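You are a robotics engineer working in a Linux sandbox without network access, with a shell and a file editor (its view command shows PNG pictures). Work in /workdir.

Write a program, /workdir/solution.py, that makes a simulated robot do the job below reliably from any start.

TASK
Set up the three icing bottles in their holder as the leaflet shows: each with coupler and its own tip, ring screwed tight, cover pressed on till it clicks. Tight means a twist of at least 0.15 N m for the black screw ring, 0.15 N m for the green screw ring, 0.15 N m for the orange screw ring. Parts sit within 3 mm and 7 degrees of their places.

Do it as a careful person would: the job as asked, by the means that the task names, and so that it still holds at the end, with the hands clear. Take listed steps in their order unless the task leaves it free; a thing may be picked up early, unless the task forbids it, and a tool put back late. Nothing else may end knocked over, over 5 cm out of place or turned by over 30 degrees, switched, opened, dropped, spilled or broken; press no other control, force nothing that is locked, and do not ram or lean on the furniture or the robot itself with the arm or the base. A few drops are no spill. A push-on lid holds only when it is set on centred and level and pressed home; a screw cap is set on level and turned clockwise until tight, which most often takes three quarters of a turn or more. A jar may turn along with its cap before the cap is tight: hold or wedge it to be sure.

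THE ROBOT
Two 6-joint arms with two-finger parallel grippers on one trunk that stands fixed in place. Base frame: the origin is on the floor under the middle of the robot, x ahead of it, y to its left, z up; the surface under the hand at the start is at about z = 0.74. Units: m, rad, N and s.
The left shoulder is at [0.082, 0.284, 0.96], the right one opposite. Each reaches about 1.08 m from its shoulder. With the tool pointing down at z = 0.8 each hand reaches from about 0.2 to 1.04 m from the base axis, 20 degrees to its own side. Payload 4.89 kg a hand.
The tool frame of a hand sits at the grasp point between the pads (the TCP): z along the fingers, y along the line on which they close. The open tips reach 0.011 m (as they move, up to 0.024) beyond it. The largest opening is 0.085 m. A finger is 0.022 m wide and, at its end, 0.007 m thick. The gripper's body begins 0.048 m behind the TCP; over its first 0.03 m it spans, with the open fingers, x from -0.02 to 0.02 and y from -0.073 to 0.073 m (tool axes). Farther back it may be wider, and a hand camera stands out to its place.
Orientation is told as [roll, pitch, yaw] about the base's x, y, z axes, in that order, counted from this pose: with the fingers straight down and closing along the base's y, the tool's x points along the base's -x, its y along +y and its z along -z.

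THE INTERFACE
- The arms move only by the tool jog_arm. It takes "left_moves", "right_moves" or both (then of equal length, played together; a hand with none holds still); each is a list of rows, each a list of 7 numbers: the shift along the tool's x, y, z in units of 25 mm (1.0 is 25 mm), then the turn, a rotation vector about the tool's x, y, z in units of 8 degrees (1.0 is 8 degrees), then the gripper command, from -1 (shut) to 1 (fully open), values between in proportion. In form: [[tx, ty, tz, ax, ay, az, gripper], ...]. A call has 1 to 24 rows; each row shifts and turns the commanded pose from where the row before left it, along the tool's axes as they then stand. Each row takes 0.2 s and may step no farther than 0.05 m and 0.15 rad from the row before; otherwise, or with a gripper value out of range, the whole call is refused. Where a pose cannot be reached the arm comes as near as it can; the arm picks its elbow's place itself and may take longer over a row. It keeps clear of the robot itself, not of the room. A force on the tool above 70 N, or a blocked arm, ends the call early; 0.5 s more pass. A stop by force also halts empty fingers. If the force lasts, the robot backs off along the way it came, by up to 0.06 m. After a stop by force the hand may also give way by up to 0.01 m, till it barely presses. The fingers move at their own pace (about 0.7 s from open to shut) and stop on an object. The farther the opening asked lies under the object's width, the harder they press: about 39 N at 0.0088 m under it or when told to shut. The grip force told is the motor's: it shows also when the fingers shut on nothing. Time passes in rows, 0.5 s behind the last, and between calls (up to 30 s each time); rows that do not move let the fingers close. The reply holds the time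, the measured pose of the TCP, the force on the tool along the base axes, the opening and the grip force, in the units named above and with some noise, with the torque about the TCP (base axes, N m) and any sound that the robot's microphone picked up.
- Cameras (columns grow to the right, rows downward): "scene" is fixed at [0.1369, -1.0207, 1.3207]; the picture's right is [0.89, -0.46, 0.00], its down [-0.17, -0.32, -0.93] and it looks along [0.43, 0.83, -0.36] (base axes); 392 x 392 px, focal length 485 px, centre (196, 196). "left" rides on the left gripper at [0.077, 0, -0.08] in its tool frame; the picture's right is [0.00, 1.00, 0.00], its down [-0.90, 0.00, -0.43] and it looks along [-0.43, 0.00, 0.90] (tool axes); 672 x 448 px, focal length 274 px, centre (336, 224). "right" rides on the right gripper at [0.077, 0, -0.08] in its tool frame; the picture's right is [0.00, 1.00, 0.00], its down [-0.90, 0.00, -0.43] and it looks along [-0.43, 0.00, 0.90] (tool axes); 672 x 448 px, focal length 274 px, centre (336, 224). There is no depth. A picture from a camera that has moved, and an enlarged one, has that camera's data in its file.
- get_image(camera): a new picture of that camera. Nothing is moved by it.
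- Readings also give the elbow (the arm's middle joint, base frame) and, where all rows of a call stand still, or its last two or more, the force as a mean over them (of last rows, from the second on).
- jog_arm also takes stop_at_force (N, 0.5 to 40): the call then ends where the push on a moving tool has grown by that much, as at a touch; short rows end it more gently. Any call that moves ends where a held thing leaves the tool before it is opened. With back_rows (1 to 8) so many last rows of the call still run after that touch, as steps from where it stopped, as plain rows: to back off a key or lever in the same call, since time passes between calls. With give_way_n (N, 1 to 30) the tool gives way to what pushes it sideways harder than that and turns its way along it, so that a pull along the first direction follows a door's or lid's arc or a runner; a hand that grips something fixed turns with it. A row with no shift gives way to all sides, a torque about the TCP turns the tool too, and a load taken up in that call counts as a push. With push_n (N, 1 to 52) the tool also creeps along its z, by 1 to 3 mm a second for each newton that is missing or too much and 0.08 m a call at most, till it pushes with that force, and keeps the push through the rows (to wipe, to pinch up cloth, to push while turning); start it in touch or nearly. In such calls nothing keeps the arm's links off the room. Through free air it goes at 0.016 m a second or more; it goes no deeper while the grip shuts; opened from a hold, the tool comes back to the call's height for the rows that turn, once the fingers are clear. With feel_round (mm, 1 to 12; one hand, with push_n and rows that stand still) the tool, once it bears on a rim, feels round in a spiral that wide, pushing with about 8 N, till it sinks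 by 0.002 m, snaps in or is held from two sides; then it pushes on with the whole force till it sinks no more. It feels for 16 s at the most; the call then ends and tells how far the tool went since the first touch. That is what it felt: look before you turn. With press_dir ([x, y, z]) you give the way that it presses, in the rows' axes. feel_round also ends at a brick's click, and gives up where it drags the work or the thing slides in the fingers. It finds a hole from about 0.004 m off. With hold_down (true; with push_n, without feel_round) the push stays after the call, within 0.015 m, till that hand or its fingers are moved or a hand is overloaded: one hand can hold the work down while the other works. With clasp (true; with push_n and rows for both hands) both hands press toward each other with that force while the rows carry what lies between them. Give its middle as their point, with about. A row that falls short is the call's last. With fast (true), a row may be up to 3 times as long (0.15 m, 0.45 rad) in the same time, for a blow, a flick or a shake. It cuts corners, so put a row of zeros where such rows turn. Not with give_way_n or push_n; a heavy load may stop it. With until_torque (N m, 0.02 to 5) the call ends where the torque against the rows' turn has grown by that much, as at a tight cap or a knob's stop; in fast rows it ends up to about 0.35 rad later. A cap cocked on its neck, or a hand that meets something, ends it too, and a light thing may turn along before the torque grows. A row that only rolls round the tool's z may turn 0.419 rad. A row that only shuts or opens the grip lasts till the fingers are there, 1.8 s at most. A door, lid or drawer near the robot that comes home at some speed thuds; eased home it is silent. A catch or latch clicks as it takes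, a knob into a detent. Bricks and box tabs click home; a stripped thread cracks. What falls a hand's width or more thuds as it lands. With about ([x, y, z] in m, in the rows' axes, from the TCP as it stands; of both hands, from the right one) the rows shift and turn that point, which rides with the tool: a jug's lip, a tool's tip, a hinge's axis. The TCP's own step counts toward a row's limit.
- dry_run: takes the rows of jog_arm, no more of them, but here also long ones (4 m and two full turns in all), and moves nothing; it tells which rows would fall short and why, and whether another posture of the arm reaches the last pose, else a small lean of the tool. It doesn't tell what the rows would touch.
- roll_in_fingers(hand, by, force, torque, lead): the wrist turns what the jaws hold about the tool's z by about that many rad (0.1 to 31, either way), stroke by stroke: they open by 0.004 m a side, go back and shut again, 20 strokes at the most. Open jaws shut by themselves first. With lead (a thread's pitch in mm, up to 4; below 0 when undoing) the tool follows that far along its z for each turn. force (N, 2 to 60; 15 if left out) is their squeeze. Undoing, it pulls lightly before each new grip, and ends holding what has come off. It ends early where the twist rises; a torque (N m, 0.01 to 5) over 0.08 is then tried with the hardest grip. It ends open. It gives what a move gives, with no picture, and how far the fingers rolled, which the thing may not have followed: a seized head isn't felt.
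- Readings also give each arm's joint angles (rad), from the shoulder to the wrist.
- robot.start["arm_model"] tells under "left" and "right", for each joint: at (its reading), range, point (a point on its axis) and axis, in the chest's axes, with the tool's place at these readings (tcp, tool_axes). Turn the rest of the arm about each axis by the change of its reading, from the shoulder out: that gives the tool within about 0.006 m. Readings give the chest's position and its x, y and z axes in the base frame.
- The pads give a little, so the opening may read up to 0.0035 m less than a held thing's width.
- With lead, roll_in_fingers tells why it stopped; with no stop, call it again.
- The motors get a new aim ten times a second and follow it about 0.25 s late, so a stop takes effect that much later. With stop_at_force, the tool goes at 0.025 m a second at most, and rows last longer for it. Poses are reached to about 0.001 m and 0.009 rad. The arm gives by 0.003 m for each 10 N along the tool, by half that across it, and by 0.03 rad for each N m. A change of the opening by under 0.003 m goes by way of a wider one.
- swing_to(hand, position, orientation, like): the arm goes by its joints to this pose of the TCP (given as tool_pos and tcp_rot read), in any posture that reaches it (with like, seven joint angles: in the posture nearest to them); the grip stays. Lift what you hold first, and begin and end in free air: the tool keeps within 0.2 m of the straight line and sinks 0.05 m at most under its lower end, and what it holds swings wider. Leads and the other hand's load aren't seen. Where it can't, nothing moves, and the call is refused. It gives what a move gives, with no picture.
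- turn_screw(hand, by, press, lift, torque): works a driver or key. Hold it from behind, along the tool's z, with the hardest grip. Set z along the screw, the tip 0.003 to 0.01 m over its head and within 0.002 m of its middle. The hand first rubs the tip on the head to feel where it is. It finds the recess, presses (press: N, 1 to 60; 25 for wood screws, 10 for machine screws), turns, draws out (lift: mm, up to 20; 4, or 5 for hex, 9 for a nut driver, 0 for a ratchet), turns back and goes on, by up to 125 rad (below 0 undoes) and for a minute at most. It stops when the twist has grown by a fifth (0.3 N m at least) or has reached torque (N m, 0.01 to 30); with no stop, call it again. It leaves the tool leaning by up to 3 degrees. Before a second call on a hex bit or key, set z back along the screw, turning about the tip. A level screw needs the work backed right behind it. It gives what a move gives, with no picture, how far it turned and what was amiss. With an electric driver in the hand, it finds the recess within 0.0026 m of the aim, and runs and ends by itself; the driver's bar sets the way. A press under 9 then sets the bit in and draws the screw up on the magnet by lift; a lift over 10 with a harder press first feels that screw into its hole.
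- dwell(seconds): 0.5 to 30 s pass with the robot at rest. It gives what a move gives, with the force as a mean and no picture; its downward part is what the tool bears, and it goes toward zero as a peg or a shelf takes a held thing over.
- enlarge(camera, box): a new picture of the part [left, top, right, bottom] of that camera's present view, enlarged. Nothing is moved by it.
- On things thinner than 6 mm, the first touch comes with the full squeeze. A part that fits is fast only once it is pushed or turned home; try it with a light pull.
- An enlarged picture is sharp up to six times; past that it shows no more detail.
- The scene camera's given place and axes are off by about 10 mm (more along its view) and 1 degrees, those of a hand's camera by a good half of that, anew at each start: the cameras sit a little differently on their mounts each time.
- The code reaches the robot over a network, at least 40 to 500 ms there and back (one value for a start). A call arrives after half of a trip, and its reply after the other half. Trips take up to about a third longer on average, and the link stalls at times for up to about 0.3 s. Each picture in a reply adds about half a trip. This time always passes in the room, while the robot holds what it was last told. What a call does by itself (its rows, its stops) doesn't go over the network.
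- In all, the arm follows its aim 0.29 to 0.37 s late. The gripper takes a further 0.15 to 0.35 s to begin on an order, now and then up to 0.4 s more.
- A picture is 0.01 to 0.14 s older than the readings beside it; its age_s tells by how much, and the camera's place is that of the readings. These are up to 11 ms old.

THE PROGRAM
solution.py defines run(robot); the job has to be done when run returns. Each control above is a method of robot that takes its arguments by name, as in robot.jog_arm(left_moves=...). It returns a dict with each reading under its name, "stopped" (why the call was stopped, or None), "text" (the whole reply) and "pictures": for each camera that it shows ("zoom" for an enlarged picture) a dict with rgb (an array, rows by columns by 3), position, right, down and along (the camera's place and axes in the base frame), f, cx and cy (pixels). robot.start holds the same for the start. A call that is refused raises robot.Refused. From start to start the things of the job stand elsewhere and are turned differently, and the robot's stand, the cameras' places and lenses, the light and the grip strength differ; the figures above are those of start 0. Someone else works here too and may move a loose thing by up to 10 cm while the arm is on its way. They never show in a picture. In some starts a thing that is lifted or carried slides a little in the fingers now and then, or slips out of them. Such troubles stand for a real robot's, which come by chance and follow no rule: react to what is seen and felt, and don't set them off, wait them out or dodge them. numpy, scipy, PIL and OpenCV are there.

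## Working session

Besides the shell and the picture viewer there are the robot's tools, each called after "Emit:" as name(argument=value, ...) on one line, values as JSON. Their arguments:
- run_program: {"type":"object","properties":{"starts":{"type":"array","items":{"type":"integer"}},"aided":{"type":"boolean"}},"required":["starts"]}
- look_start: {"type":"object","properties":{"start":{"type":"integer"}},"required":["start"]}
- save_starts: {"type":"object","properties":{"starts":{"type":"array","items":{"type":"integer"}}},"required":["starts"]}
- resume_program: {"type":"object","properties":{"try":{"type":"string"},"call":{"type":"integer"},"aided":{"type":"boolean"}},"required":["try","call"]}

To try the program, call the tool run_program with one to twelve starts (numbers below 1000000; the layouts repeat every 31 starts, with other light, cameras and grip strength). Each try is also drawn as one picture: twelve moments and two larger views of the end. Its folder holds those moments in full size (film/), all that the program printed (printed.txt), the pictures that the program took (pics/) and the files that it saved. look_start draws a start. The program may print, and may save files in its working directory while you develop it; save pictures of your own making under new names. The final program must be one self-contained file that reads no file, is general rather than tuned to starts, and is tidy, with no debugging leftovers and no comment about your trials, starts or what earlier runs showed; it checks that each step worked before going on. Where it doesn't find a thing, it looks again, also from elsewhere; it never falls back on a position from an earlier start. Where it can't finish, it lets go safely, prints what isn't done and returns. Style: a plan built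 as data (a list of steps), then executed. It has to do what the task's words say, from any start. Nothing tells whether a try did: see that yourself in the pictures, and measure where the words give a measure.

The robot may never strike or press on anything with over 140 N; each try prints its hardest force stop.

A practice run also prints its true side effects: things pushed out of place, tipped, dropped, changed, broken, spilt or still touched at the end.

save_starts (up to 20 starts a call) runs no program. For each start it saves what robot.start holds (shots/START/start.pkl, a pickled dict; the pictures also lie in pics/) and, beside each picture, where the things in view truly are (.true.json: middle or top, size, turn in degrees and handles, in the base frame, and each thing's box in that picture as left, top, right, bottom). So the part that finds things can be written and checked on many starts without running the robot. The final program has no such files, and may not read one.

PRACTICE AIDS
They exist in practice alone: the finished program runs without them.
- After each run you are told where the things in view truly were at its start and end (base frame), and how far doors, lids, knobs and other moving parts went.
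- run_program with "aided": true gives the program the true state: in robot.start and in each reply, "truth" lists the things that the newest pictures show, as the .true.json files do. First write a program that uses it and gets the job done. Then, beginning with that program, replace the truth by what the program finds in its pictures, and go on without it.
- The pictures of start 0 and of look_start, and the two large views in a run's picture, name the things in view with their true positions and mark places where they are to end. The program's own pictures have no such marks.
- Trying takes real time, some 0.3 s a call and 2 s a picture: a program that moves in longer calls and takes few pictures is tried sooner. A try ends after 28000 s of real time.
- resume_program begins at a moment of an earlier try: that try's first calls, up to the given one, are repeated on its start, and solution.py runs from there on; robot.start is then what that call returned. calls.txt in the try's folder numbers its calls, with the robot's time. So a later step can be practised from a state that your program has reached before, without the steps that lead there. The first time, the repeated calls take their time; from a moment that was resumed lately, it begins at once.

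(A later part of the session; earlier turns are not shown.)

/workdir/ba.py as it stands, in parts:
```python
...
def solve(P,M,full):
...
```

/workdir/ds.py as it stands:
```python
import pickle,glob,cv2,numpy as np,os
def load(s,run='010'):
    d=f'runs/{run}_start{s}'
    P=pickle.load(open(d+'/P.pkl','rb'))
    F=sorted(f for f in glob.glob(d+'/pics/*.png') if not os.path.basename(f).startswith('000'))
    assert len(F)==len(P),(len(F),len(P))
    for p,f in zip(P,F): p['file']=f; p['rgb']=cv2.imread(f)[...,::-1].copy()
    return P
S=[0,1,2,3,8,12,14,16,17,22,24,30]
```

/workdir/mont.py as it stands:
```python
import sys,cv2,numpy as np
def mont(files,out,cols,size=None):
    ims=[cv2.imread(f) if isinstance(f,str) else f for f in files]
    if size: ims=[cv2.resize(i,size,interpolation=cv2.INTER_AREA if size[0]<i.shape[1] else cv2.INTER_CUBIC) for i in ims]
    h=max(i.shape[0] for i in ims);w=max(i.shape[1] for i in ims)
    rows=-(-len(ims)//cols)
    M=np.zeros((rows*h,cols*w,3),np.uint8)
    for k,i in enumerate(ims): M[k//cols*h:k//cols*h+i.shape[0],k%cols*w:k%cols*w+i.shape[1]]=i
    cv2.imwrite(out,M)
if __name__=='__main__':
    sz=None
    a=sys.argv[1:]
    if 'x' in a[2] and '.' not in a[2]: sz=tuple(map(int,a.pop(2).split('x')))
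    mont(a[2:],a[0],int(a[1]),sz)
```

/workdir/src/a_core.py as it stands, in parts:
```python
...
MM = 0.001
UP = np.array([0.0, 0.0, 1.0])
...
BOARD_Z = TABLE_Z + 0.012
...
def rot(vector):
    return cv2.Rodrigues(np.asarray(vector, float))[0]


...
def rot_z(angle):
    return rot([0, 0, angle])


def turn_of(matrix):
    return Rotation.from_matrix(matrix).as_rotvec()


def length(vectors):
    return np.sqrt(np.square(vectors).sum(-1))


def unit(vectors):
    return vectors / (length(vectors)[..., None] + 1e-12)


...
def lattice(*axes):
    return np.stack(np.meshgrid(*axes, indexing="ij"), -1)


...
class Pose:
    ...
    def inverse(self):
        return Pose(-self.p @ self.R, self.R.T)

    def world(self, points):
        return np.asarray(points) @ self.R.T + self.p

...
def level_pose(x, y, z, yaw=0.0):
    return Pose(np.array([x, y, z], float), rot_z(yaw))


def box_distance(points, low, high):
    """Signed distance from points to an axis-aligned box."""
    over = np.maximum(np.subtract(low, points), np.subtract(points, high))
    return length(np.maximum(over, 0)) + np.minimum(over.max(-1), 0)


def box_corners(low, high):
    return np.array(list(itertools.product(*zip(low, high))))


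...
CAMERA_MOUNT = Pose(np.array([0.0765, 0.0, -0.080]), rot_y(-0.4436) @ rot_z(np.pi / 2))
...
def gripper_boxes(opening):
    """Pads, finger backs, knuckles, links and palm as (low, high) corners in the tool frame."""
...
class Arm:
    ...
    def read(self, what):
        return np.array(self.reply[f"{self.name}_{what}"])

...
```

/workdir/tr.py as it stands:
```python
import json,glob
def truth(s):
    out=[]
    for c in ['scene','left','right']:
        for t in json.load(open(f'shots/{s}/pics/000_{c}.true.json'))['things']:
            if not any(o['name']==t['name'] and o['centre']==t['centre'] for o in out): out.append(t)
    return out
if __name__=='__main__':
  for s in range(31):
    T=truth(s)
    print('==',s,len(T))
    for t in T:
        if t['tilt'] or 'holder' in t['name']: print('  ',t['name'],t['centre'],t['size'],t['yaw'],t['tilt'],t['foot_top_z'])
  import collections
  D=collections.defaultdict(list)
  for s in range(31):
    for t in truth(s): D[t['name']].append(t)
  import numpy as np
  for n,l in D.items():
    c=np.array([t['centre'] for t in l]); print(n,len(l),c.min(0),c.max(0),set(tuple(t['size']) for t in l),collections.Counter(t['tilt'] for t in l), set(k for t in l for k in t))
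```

View /workdir/v/a.png

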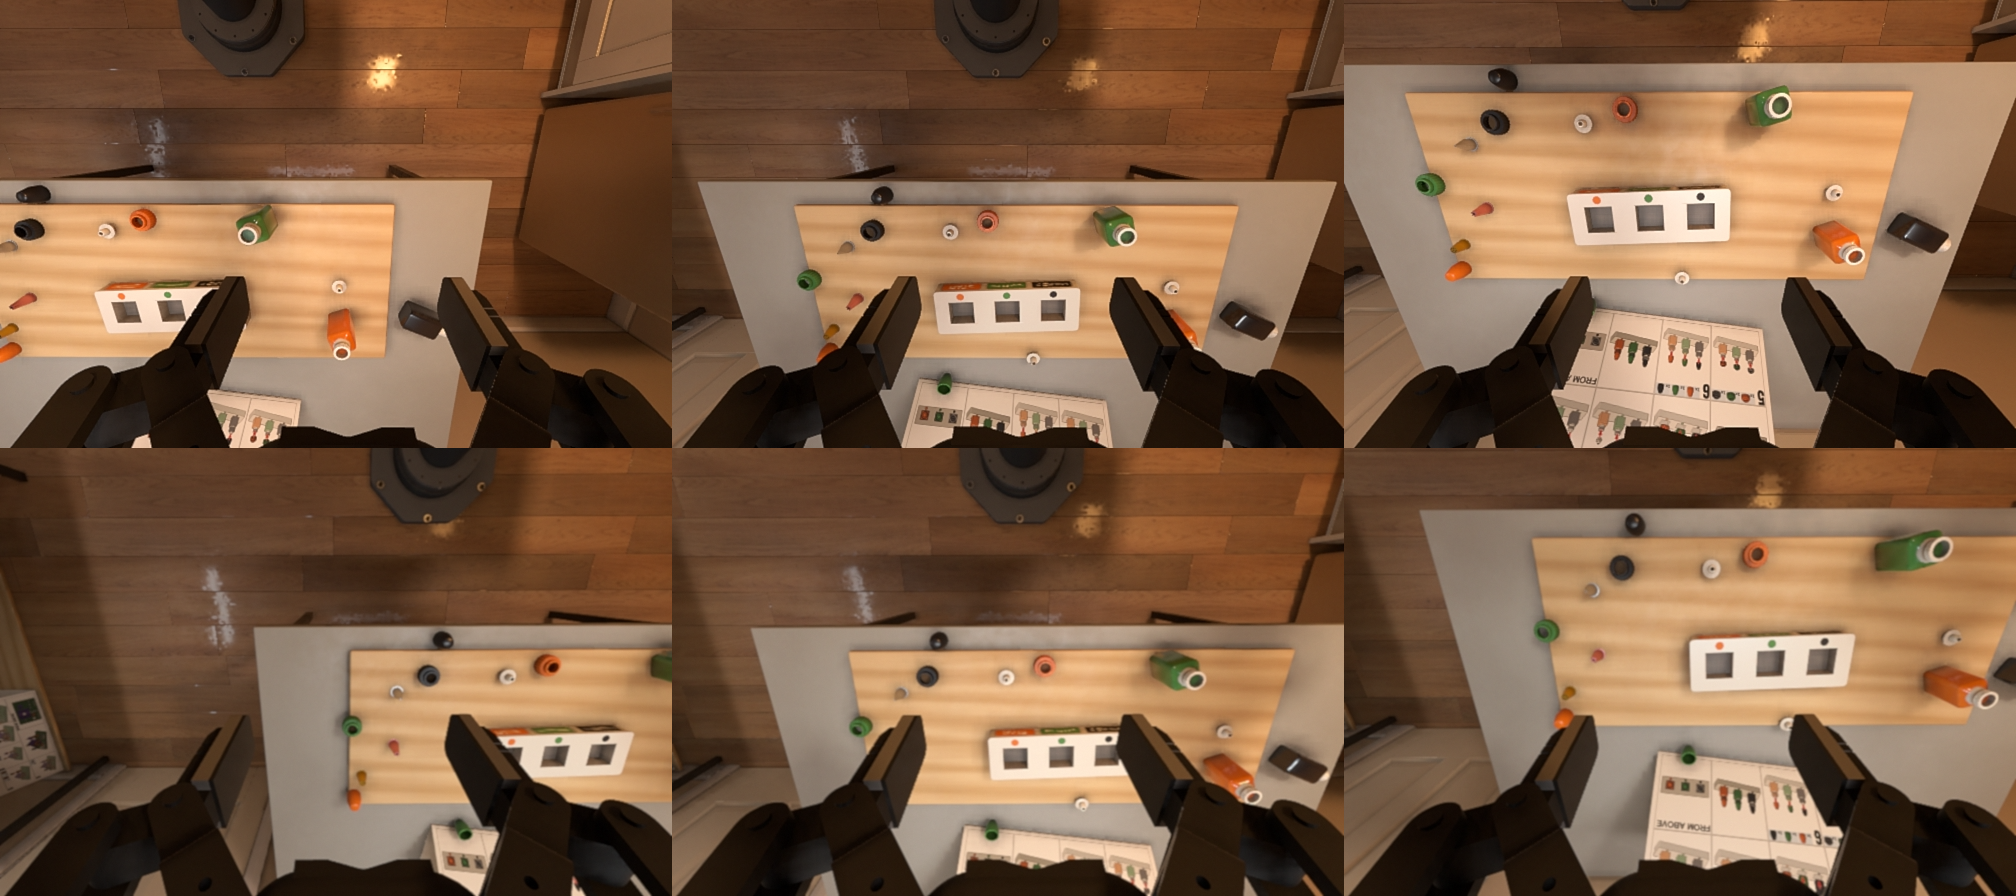

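View /workdir/v/b.png

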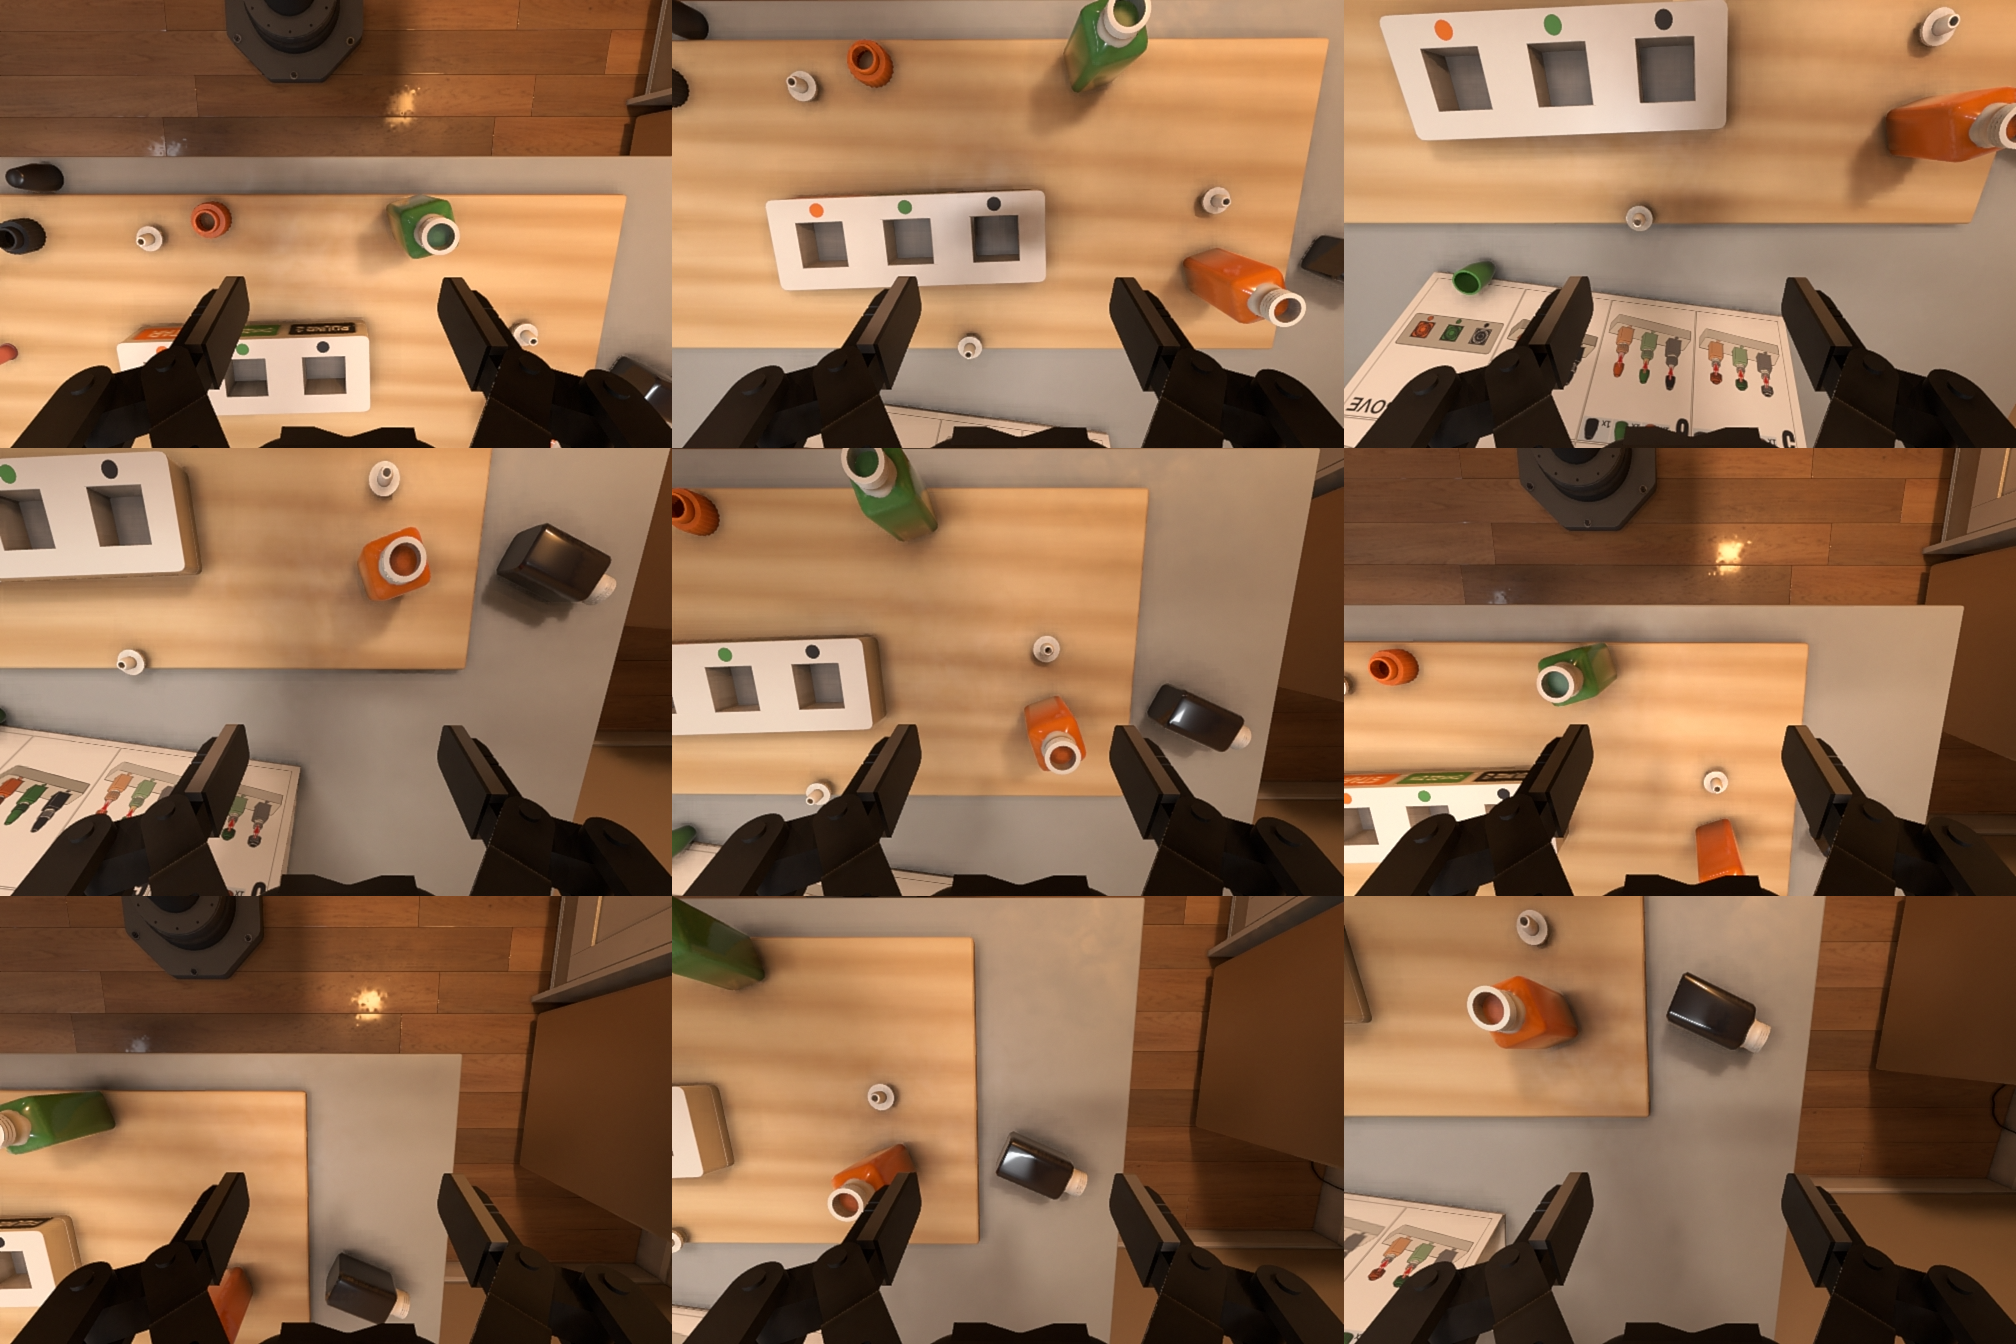

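View /workdir/v/c.png

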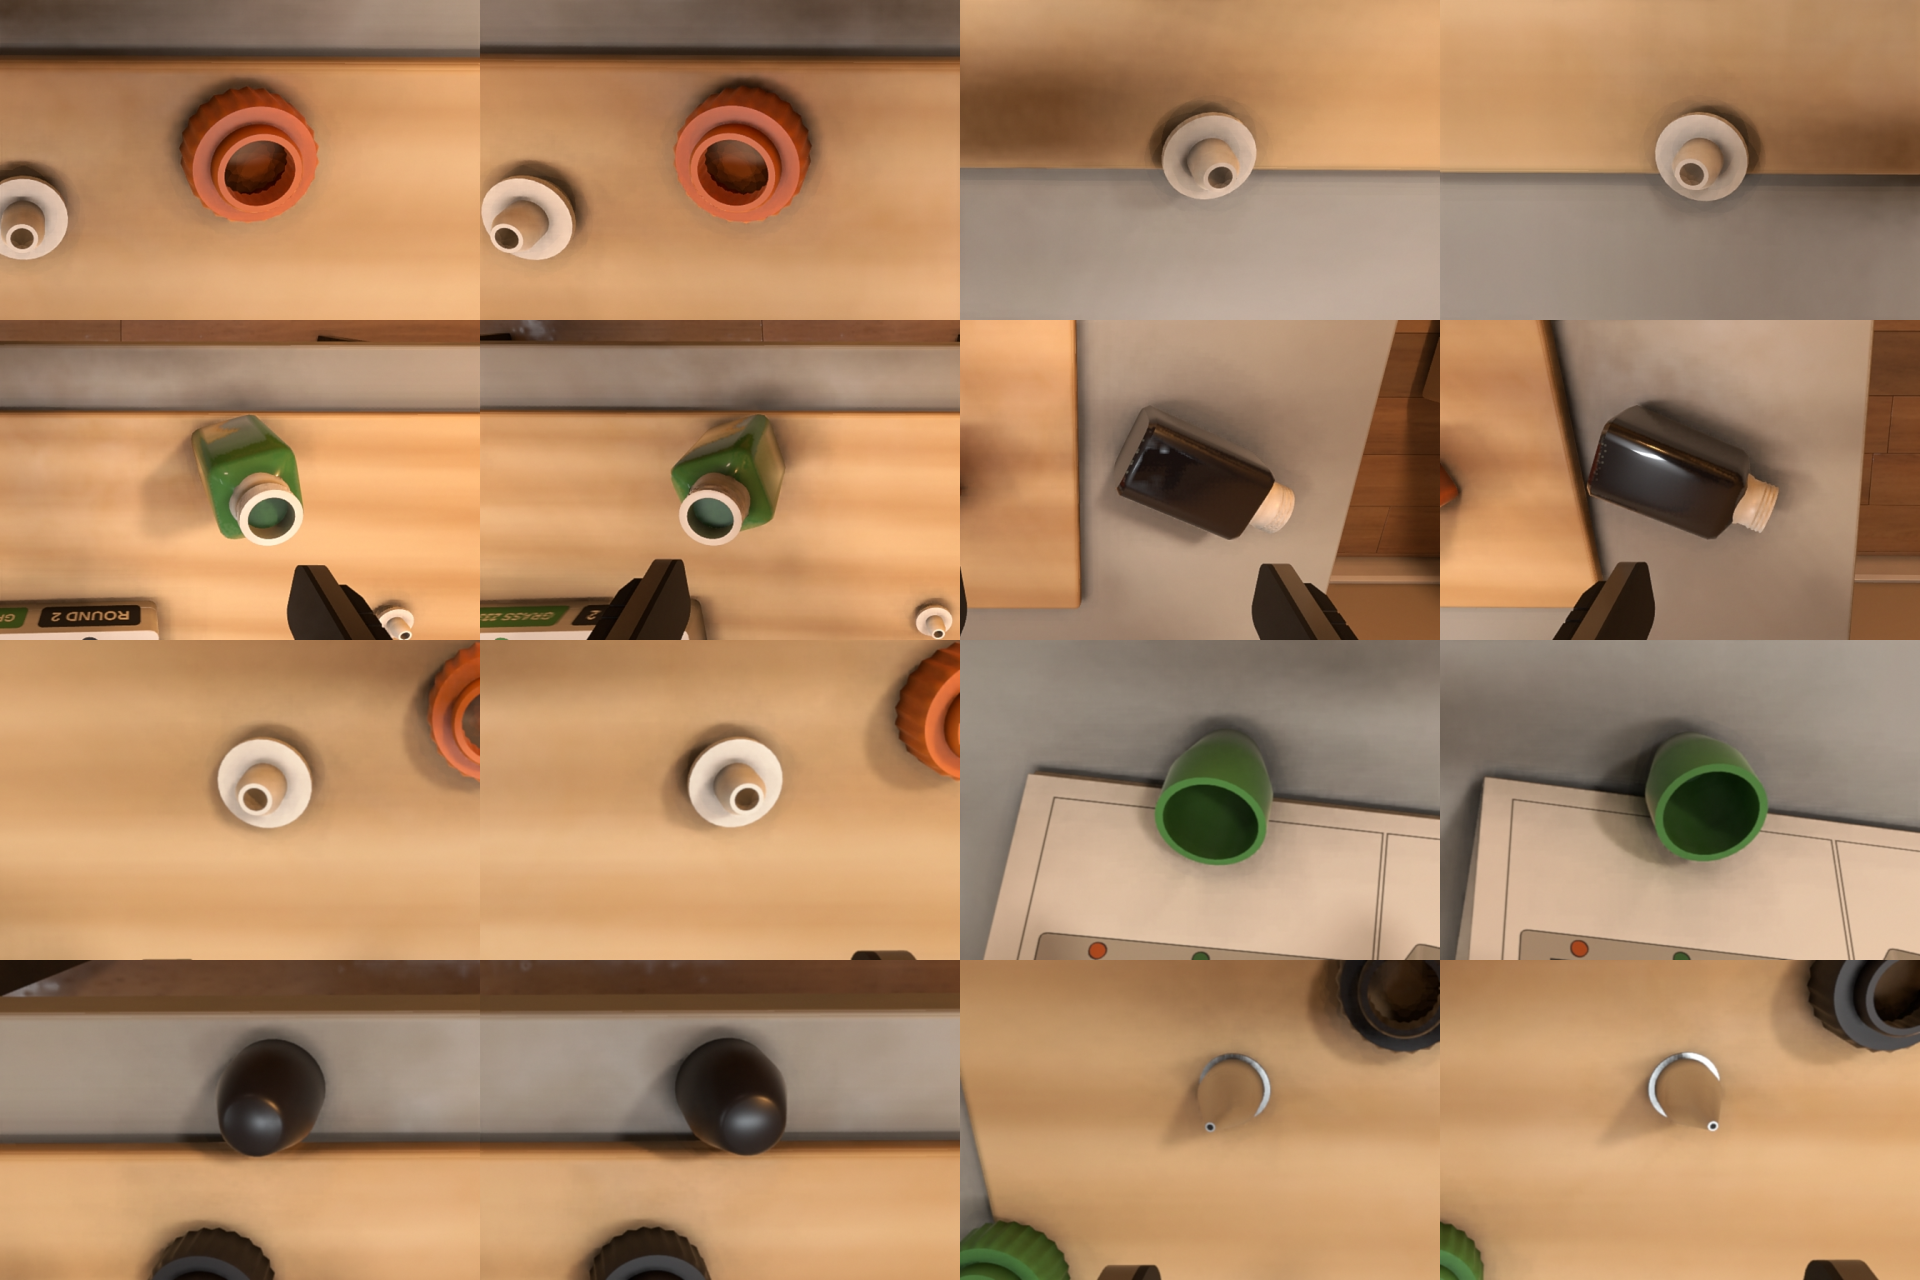

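```bash
cd /workdir && cat > src/b_shapes.py <<'E'


# ---------------------------------------------------------------- shapes of the things

def spread(weights, count):
    """Evenly spaced samples over weighted items: item indices, fractions, weight per sample."""
    total = np.cumsum(weights)
    marks = (np.arange(count) + 0.5) * total[-1] / count
    index = np.searchsorted(total, marks)
    return index, (total[index] - marks) / weights[index], total[-1] / count


class Shape:
    """A turned part, given by its cut (radius, height in mm); flats make it a rounded square."""
    SIDES = 48
    CELL = 0.2 * MM
    RAY = np.geomspace(1.2 * MM, 90 * MM, 36)[:, None, None]
    bright_inside = False

    def __init__(self, cut, rests, flats=((0, 0),)):
        self.cut = np.array(cut, float) * MM
        self.flats = np.array(flats, float) * MM
        self.rests = np.radians(rests)
        self.square = bool(self.flats.any())
        self.height = self.cut[:, 1].max()
        self.middle = UP * self.height / 2
        angles = (np.arange(self.SIDES) + 0.5) * 2 * np.pi / self.SIDES
        ways = np.c_[np.cos(angles), np.sin(angles), 0 * angles]
        self.mesh = np.array([r * ways + self.flat(z) * np.sign(ways) + z * UP
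                              for r, z in self.cut])
        self.points = self.mesh.reshape(-1, 3)
        self.radius = length(self.points - self.middle).max()
        self.around = np.roll(self.mesh, -1, 1) - self.mesh
        self.along = np.roll(self.mesh, -1, 0) - self.mesh
        self.areas = np.cross((self.around + np.roll(self.around, -1, 0)) / 2, self.along)
        self.creases = (unit(self.areas) * np.roll(unit(self.areas), 1, 0)).sum(-1) < 0.6
        solid = np.zeros((600, 200), np.uint8)
        cv2.fillPoly(solid, [np.round(self.cut / self.CELL + [0, 5]).astype(np.int32)], 1)
        self.solid = cv2.erode(solid, np.ones((3, 3), np.uint8)).astype(bool)

    def flat(self, z):
        return np.interp(z, self.flats[:, 1], self.flats[:, 0])

    def visible(self, points, eye):
        ray = points + self.RAY * unit(eye - points)
        radius = length(np.maximum(abs(ray[..., :2]) - self.flat(ray[..., 2:]), 0))
        rows = np.clip(ray[..., 2] / self.CELL + 5.5, 0, 599).astype(int)
        return ~self.solid[rows, np.minimum(radius / self.CELL + 0.5, 199).astype(int)].any(0)

    def outline(self, eye, count=200):
        """Points and tangents of the edges seen from eye, and the length each stands for."""
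        sight = unit(eye - self.mesh)
        front = (self.areas * sight).sum(-1) > 0
        below = np.roll(front, 1, 0)
        sides, rims = front != np.roll(front, 1, 1), (front != below) | (self.creases & front)
        starts = np.vstack([self.mesh[sides], self.mesh[rims]])
        steps = np.vstack([self.along[sides], self.around[rims]])
        way = unit(eye - self.middle)
        index, part, share = spread(length(steps - np.outer(steps @ way, way)), count)
        points = starts[index] + part[:, None] * steps[index]
        seen = self.visible(points, eye)
        return points[seen], unit(steps[index][seen]), share

    def surface(self, eye, count=120):
        """Points of the surface seen from eye, and the area each stands for."""
        facing = np.maximum((self.areas * unit(eye - self.mesh)).sum(-1), 0)
        index, part, share = spread(facing.ravel(), count)
        scatter = (np.arange(count) * 0.618) % 1
        points = (self.points[index] + part[:, None] * self.around.reshape(-1, 3)[index]
                  + scatter[:, None] * self.along.reshape(-1, 3)[index])
        return points[self.visible(points, eye)], share


class HolderTop:
    """The white top of the holder with its three pockets and colour dots."""
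    HALF = np.array([0.132, 0.045])
    HEIGHT, DEPTH = 0.0318, 0.0238
    PITCH, POCKET = 0.084, 0.023
    DOT_Y, DOT = -0.034, 0.007
    middle = np.zeros(3)
    bright_inside = True

    def __init__(self):
        edges = []
        for x in (-self.PITCH, 0, self.PITCH):
            for k in range(4):
                out, side, _ = rot_z(k * np.pi / 2).T
                edges += [([x, 0, 0] + self.POCKET * (out + t * side), out)
                          for t in np.linspace(-0.8, 0.8, 9)]
            for k in range(12):
                out = rot_z(k * np.pi / 6)[:, 0]
                edges.append(([x, self.DOT_Y, 0] + self.DOT * out, out))
        for s in (-1, 1):
            edges += [([*self.HALF * (t, s), 0], [0, -s, 0]) for t in np.linspace(-0.9, 0.9, 20)]
            edges += [([*self.HALF * (s, t), 0], [-s, 0, 0]) for t in np.linspace(-0.7, 0.7, 8)]
        self.points, to_white = np.array(edges, float).transpose(1, 0, 2)
        self.tangents = np.cross(to_white, UP)

    def outline(self, eye):
        return self.points, self.tangents, 5 * MM


def tip_shape(top, height, bore, rest):
    cut = [(7.3, 0), (10.75, 0), (10.75, 1.2), (9.2, 1.2), (9.2, 10), (top, height),
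           (bore, height), (7.3, 10)]
    return Shape(cut, (0, rest, 180))


HOLDER = HolderTop()
BOTTLE = Shape([(0, 0), (2, 0), (4, 2), (4, 63), (13.2, 74), (13.2, 83), (13.7, 84), (13.7, 92),
                (10.7, 92), (10.7, 70), (0, 70)], (0, 90, 180), flats=((18, 63), (0, 74)))
COUPLER = Shape([(3.3, 0), (9, 0), (10, 1.5), (10, 8), (13.4, 8), (13.4, 10.6), (6.4, 10.6),
                 (6.4, 18.5), (4.7, 23), (3.3, 23)], (0, 62, 125, 180))
RING = Shape([(14.5, 0), (18.3, 0), (18.3, 14.5), (17.5, 16), (12.4, 16), (12.4, 22), (9.8, 22),
              (9.8, 14), (14.5, 14)], (0, 90, 180))
COVER = Shape([(12.6, 0), (15, 0), (15, 16), (9.5, 33), (6, 35.5), (0, 35.5), (0, 33), (8, 31),
               (12.6, 16)], (0, 90, 107, 180))
ROUND_TIP = tip_shape(1.3, 34, 0.6, 108)
GRASS_TIP = tip_shape(6.4, 26, 0, 99)
STAR_TIP = tip_shape(5.3, 34, 3, 101)
E
cat > src/c_view.py <<'E'


# ---------------------------------------------------------------- pictures and edge fitting

class View:
    """A picture of a hand's camera, placed by the tool's reading and the camera's mount."""
    OPPONENTS = np.float32([[0.2, 0.2, 0.2], [1, -1, 0], [0.4, 0.4, -0.8]])
    DIRECTIONS = 8

    def __init__(self, picture, tool, mount, opening):
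        self.rgb, self.f = picture["rgb"], picture["f"]
        self.centre = np.array([picture["cx"], picture["cy"]]) - 0.5
        self.tool, self.opening = tool, opening
        smooth = cv2.GaussianBlur(self.rgb.astype(np.float32), (0, 0), 0.6 + self.f / 2500)
        self.tones = np.log(smooth + 25) @ self.OPPONENTS.T
        self.blue = np.log(smooth[..., 2] + 25)
        self.place(mount)

    def place(self, mount, margin=1.5 * MM):
        """Sets the camera's pose and marks the pixels that the gripper leaves free."""
        self.camera = self.tool @ mount
        self.free = np.ones(self.rgb.shape[:2], np.uint8)
        for low, high in gripper_boxes(self.opening):
            self.hide(self.tool.world(box_corners(np.subtract(low, margin), np.add(high, margin))))

    def hide(self, points):
        hull = cv2.convexHull(np.clip(self.project(points), -2e4, 2e4).round().astype(np.int32))
        cv2.fillConvexPoly(self.free, hull, 0)

    def project(self, points):
        local = self.camera.local(points)
        return local[..., :2] / np.maximum(local[..., 2:], 0.005) * self.f + self.centre

    @staticmethod
    def pick(image, pixels, how=cv2.INTER_LINEAR):
        """The image's values at a table of pixels; zero outside."""
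        return cv2.remap(image, pixels.astype(np.float32), None, how)

    def shows(self, pixels):
        return self.pick(self.free, pixels, cv2.INTER_NEAREST) > 0

    def scale(self, point):
        """Pixels per metre at a point."""
        return self.f / max(self.camera.local(point)[2], 0.02)

    def edges_of(self, shape, pose):
        """A shape's edge points, their pixels and normals in the picture, and their spacing."""
        points, tangents, share = shape.outline(pose.local(self.camera.p))
        pixels = self.project(pose.world(points))
        way = unit(self.project(pose.world(points + 0.1 * MM * tangents)) - pixels)
        return pose.world(points), pixels, way[:, ::-1] * [1, -1], share

    def match(self, shape, pose, reach):
        """Seeks the picture's edges across a shape's edges.

        Gives the points, the directions across them, how far off the edges lie (m),
        how clear they are (0 to 1) and the length that each point stands for.
        """
        points, pixels, normals, share = self.edges_of(shape, pose)
        span = max(reach * self.scale(pose.world(shape.middle)), 1.2)
        steps = np.arange(-int(2 * span) - 5, int(2 * span) + 6) / 2
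        lines = pixels[:, None] + steps[:, None] * normals[:, None]
        if shape.bright_inside:
            values = self.pick(self.blue, lines, cv2.INTER_CUBIC)
            slope = np.maximum(values[:, 4:] - values[:, :-4], 0)
        else:
            aside = normals[:, None, ::-1] * [1, -1]
            left, right = (self.pick(self.tones, lines + s * aside, cv2.INTER_CUBIC)
                           for s in (-1, 1))
            values = (left + right) / 2
            slope = np.maximum(length(values[:, 4:] - values[:, :-4])
                               - 0.7 * length(left - right)[:, 2:-2], 0)
        before, at, after, steps = slope[:, :-2], slope[:, 1:-1], slope[:, 2:], steps[3:-3]
        peaks = at * (at >= before) * (at > after)
        best = (np.arange(len(at)), (peaks * np.exp(-(steps / span) ** 2)).argmax(1))
        bend = np.maximum(2 * at[best] - before[best] - after[best], 1e-6)
        shift = steps[best[1]] + np.clip((after[best] - before[best]) / bend, -1, 1) / 4
        clear = peaks[best] ** 2 / (peaks[best] ** 2 + 0.03 ** 2)
        local = self.camera.local(points)
        across = np.c_[normals, -(normals * local[:, :2]).sum(1) / local[:, 2]]
        offsets = shift * local[:, 2] / self.f / length(across)
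        ok = self.shows(lines[:, ::2]).all(1)
        return points[ok], unit(across[ok]) @ self.camera.R.T, offsets[ok], clear[ok], share


def motion_rows(points, across, frame):
    """How a small shift and turn of a frame, in its own axes, moves points across edges."""
    return np.c_[across @ frame.R, np.cross(points - frame.p, across) @ frame.R]


def nudge(twist):
    return Pose(twist[:3], rot(twist[3:]))


def robust_step(rows, offsets, weights, noise, slack, drift):
    """A least-squares step that ignores outliers; slack tells how far each value may drift."""
    stiffness = np.diag(1 / np.square(np.maximum(slack, 1e-7)))
    step = np.zeros(len(slack))
    for width in (3, 2, 1, 1):
        w = weights / (noise ** 2 + ((offsets - rows @ step) / width) ** 2)
        step = np.linalg.solve(rows.T @ (rows * w[:, None]) + stiffness,
                               rows.T @ (w * offsets) - stiffness @ drift)
    return step


FREE = np.array([0.01, 0.01, 0.01, 0.3, 0.3, 0.3])
SLIDING = FREE * [1, 1, 0, 0, 0, 1]


def refine(shape, pose, views, slack, reaches=(3, 2, 1.2, 0.8, 0.5, 0.5), axes=np.eye(3)):
    """Moves a pose, as far as slack allows along axes, until its edges lie on the pictures'."""
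    drift = np.zeros(6)
    for reach in np.array(reaches) * MM:
        found = [view.match(shape, pose, reach)[:4] for view in views]
        points, across, offsets, clear = map(np.concatenate, zip(*found))
        frame = Pose(pose.world(shape.middle), axes)
        step = robust_step(motion_rows(points, across, frame), offsets, clear / 10,
                           reach / 4, slack, drift)
        drift += step
        pose = frame @ nudge(step) @ frame.inverse() @ pose
    return pose


def agreement(shape, pose, views):
    """The share of a shape's edges that the pictures confirm, and the edges' length in view."""
    hits = total = 0.0
    for view in views:
        tolerance = 0.25 * MM + 0.5 / view.scale(pose.world(shape.middle))
        _, _, offsets, clear, share = view.match(shape, pose, 1.5 * tolerance)
        hits += share * (clear * np.exp(-0.5 * (offsets / tolerance) ** 2)).sum()
        total += share * len(clear)
    return hits / (total + 1e-9), total / max(len(views), 1)


def calibrate(views, holder):
    """The mount of one hand's camera and the holder's pose that fit all views of the holder."""
    mount, drift = CAMERA_MOUNT, np.zeros(12)
    slack = np.r_[SLIDING, 0.01, 0.01, 0.015, 0.02, 0.02, 0.02]
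    for reach in np.array([16, 14, 10, 8, 5, 3, 2, 1.5, 1.5]) * MM:
        rows, offsets, weights = [], [], []
        for view in views:
            view.place(mount, margin=reach / 2 + MM)
            points, across, offset, clear, _ = view.match(HOLDER, holder, reach)
            rows.append(np.c_[motion_rows(points, across, holder),
                              -motion_rows(points, across, view.camera)])
            offsets.append(offset)
            weights.append(clear)
        step = robust_step(*map(np.concatenate, (rows, offsets, weights)), reach / 6, slack, drift)
        drift += step
        holder, mount = holder @ nudge(step[:6]), mount @ nudge(step[6:])
    for view in views:
        view.place(mount)
    return mount, holder


def plan_view(views, images, points):
    """The median over the views of what they show at a table of points; NaN where none does."""
    layers = []
    for view, image in zip(views, images):
        pixels = view.project(points)
        layers.append(np.where(view.shows(pixels), view.pick(image, pixels), np.nan))
    layers = np.sort(layers, axis=0)
    count = np.isfinite(layers).sum(0, keepdims=True)
    middle = np.concatenate([np.maximum(count - 1, 0) // 2, count // 2])
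    return np.take_along_axis(layers, middle, 0).mean(0)


def work_area(z, cell):
    return lattice(np.arange(0.3, 1.15, cell), np.arange(-0.7, 0.7, cell), [z])[:, :, 0]


def spot_holder(views):
    """The holder's rough pose: where a plan view looks most like its top."""
    cell = 4 * MM
    grid = work_area(BOARD_Z + HOLDER.HEIGHT, cell)
    plan = plan_view(views, [view.blue for view in views], grid)
    plan = np.nan_to_num(plan, nan=np.nanmedian(plan)).astype(np.float32)
    patch = lattice(*[np.arange(-40, 41) * cell] * 2, [0])[:, :, 0]
    found = []
    for yaw in np.radians(np.arange(0, 180, 3)):
        local = (patch @ rot_z(yaw))[..., :2]
        rim = box_distance(local, -HOLDER.HALF, HOLDER.HALF)
        borders = [box_distance(local - [k * HOLDER.PITCH, 0], -HOLDER.POCKET, HOLDER.POCKET)
                   for k in (-1, 0, 1)] + [-rim]
        contrasts = []
        for border in borders:
            white, dark = (abs(border - s * 0.009) < 0.007 for s in (1, -1))
            contrasts.append(cv2.filter2D(plan, -1, white / white.sum() - dark / dark.sum()))
        score = np.min(contrasts, 0) + np.mean(contrasts, 0)
        found.append((score.max(), yaw, grid.reshape(-1, 3)[score.argmax()]))
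    _, yaw, centre = max(found, key=lambda entry: entry[0])
    return Pose(centre, rot_z(yaw))


def orient_holder(views, holder):
    """Turns the holder's frame so that its dots lie at -y: black at -x, orange at +x."""
    dots = np.array([[[k * HOLDER.PITCH, HOLDER.DOT_Y, 0] for k in (-1, 0, 1)]])
    blues = [view.blue for view in views]
    return min((holder, holder @ level_pose(0, 0, 0, np.pi)),
               key=lambda pose: np.nanmean(plan_view(views, blues, pose.world(dots))))
E
cat > lib.py <<'E'
import os,glob,time,pickle,sys
os.environ['OMP_NUM_THREADS']='1';os.environ['OPENBLAS_NUM_THREADS']='1'
for _f in sorted(glob.glob('/workdir/src/*.py')): exec(compile(open(_f).read(),_f,'exec'))
cv2.setNumThreads(1)
from ds import load,S
from tr import truth
from mont import mont
np.set_printoptions(precision=2,suppress=True,linewidth=200)
def mk(p,mount=None): return View(p,Pose(*p['tool']),mount or CAMERA_MOUNT,p['w'])
def mounts(s): return {h:Pose(*v) for h,v in pickle.load(open('mounts.pkl','rb'))[s].items()}
def draw(view,items,centre=None,size=None,out=360):
    im=view.rgb[...,::-1].copy(); im[view.free==0]=im[view.free==0]//2+np.uint8([60,0,60])
    if centre is None: k=1;o=np.zeros(2)
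    else:
        h=size*view.scale(centre); k=out/(2*h); o=view.project(centre)-h
        im=cv2.warpAffine(im,np.array([[k,0,-k*o[0]],[0,k,-k*o[1]]]),(out,out),flags=cv2.INTER_CUBIC)
    for sh,pose in items:
        for u in (view.edges_of(sh,pose)[1]-o)*k:
            x,y=int(round(u[0])),int(round(u[1]))
            if 0<=x<im.shape[1] and 0<=y<im.shape[0]: im[y,x]=(255,255,0) ; 
            if centre is not None and out>=300: cv2.circle(im,(x,y),1,(255,255,0),-1)
    return im
E
cat > t_cal.py <<'E'
from lib import *
M={}
for s in S:
    P=load(s); H=truth(s)[0]; M[s]={}
    t=time.time()
    first=[mk(p) for p in P if p['kind']=='first']
    for v in first: v.place(CAMERA_MOUNT,.008)
    h0=spot_holder(first); h0=orient_holder(first,h0)
    print(s,'spot',(h0.p-H['centre'])[:2]*1e3,round(np.degrees(h0.yaw)),H['yaw'],round(time.time()-t,1))
    for h in ('left','right'):
        V=[mk(p) for p in P if p['hand']==h and p['kind'] in('cal',)]
        m,hh=calibrate(V,h0); d=CAMERA_MOUNT.inverse()@m
        M[s][h]=(m.p,m.R); M[s]['holder']=(hh.p,hh.R)
        print('   ',h[0],len(V),d.p*1e3,turn_of(d.R)*1e3,(hh.p-H['centre'])[:2]*1e3,round(np.degrees(hh.yaw),2),round(agreement(HOLDER,hh,V)[0],2),round(agreement(HOLDER,hh,[mk(p,m) for p in P if p['hand']==h and p['kind']=='survey'])[0],2))
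pickle.dump(M,open('mounts.pkl','wb'))
E
python3 t_cal.py
```

```text
0 spot [-6.  4.] -87 -88.0 1.6
    l 6 [-2.91 -1.51 -6.54] [-10.43  -5.73  -6.45] [-0.1  -0.02] -87.81 0.78 0.65
    r 6 [-6.86  4.35 -4.41] [-3.33  3.6  10.44] [0.05 0.07] -88.27 0.6 0.54
1 spot [ 1. -4.] -177 -177.0 1.6
    l 6 [ 2.2  -0.75  0.06] [0.34 6.12 9.22] [0.2  0.08] -177.24 0.81 0.72
    r 6 [1.86 4.95 1.03] [ 3.9   6.2  -4.92] [-0.05  0.14] -176.78 0.83 0.7
2 spot [-1. -1.] -105 -105.0 1.6
    l 6 [ 0.15 -2.18 -3.14] [-3.69 10.32 -6.59] [-0.16 -0.02] -104.93 0.76 0.56
    r 6 [-2.86 -2.28 -6.54] [ 3.28 -3.83 -5.21] [-0.1  -0.02] -105.4 0.88 0.82
3 spot [-1.  3.] -93 -93.0 1.6
    l 6 [  2.38   2.03 -13.6 ] [ 5.97 -3.24  5.13] [-0.07 -0.01] -93.01 0.86 0.71
    r 6 [5.31 3.94 2.92] [ 6.75 -7.71 -9.89] [-0.13  0.08] -92.2 0.69 0.42
8 spot [-4. -8.] -90 -90.0 1.7
    l 6 [ 6.55  2.14 -2.67] [ 0.05 -0.79  8.12] [0.02 0.2 ] -90.05 0.88 0.87
    r 6 [  3.9    4.29 -12.34] [-6.06  9.49  5.82] [-0.14  0.32] -89.82 0.82 0.69
12 spot [5. 4.] 9 9.0 1.6
    l 6 [ -0.35  -4.08 -10.06] [5.2  1.11 3.48] [-0.01 -0.05] 8.71 0.87 0.83
    r 6 [ 2.89 -2.42 11.11] [  3.6  -15.9   -3.02] [-0.03  0.04] 8.8 0.81 0.81
14 spot [-1.  4.] 105 105.0 1.6
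    l 6 [-1.78 -2.74 -7.56] [-7.43 -3.64 13.14] [ 0.13 -0.07] 104.09 0.67 0.44
    r 6 [-3.12  3.72  0.46] [-0.69 -3.16  9.25] [0.16 0.06] 104.1 0.64 0.44
16 spot [ 1. -2.] -15 -17.0 1.6
    l 6 [ 3.68 -2.04  4.14] [-6.83 -5.67 16.94] [ 0.1  -0.15] -16.57 0.72 0.64
    r 6 [-0.98  2.69 -4.23] [ 7.39  6.31 -7.07] [ 0.15 -0.13] -16.51 0.82 0.54
17 spot [-8.  6.] -90 -90.0 1.7
    l 6 [-1.2   4.45 11.15] [-11.06 -15.63   3.75] [0.07 0.01] -90.7 0.82 0.36
    r 6 [-7.13  0.68  0.91] [-5.93 -0.88  3.33] [0.05 0.22] -90.25 0.63 0.61
22 spot [1. 1.] -135 -134.0 1.6
    l 6 [  0.85   2.42 -12.25] [ -8.62  -0.56 -14.86] [-0.1   0.01] -133.33 0.87 0.4
    r 6 [0.75 0.8  0.67] [ 8.19 -7.1   6.04] [ 0.05 -0.  ] -133.97 0.81 0.78
24 spot [ 4. -2.] -87 -90.0 0.9
    l 6 [-0.7  -0.36 -1.37] [-3.01  1.17 -3.43] [-0.   -0.03] -90.06 0.86 0.86
    r 6 [  6.24  -5.89 -13.87] [11.42  1.27  2.58] [ 0.23 -0.01] -90.2 0.7 0.64
30 spot [ 2. -2.] -93 -94.0 0.9
    l 6 [ 0.93 -2.16 -0.89] [-3.13  6.57 10.17] [0.02 0.07] -93.81 0.81 0.73
    r 6 [ 3.26 -4.05  6.16] [-5.27  6.11 13.49] [-0.02  0.05] -93.37 0.8 0.49
```

```bash
cd /workdir && cat > t.py <<'E'
from lib import *
for s in (14,3):
    P=load(s); M=mounts(s)
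    print(set((p['f'],p['cx'],p['cy']) for p in P if p['kind']!='close'))
    ims=[]
    for p in P:
        if p['kind']=='cal' and p['hand']=='right':
            v=mk(p,M['right']); pts,ac,off,cl,_=v.match(HOLDER,M['holder'],.002)
            g=Pose(np.array(p['position']),np.array([p['right'],p['down'],p['along']]).T); d=(v.tool@CAMERA_MOUNT).inverse()@g
            print(len(off),np.percentile(off*1e3,[10,50,90]),d.p*1e3,turn_of(d.R)*1e3)
            ims.append(draw(v,[(HOLDER,M['holder'])],M['holder'].p,.15,640))
    if s==14: mont(ims,'v/a.png',3)
E
python3 t.py
```

```text
{(274.2, 336.0, 224.0)}
200 [-1.18 -0.8  -0.18] [ 0.29 -0.78  0.41] [-3.74  0.87 -0.91]
200 [-0.84 -0.56 -0.2 ] [ 0.51 -0.44  0.78] [-4.68  0.13 -0.86]
181 [-0.85 -0.55 -0.13] [ 0.06 -0.29  0.47] [-1.7  -1.07  0.42]
194 [-1.17 -0.82 -0.11] [-0.07  0.23 -0.01] [-1.14 -1.74 -0.26]
192 [-0.92 -0.54 -0.11] [-0.52 -0.21  0.7 ] [ 1.09 -0.8   1.22]
200 [-1.27 -0.69 -0.2 ] [-0.48 -0.25  0.51] [ 2.06 -0.46 -0.19]
{(274.2, 336.0, 224.0)}
200 [-1.03 -0.59 -0.11] [ 0.43 -0.7   0.54] [-2.18  0.78 -0.76]
200 [-0.78 -0.52 -0.08] [ 0.75 -0.11  0.49] [-2.82  0.2   1.01]
188 [-0.98 -0.49 -0.18] [ 0.16 -0.13  0.65] [-0.47 -1.49  0.11]
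197 [-1.12 -0.65 -0.12] [0.02 0.33 0.23] [-0.02  0.34  0.75]
198 [-0.73 -0.53 -0.12] [-0.29 -0.3   0.31] [-0.54  0.   -0.88]
200 [-1.1  -0.66 -0.17] [-0.5  -0.53  0.28] [-0.79  0.93  0.55]
```

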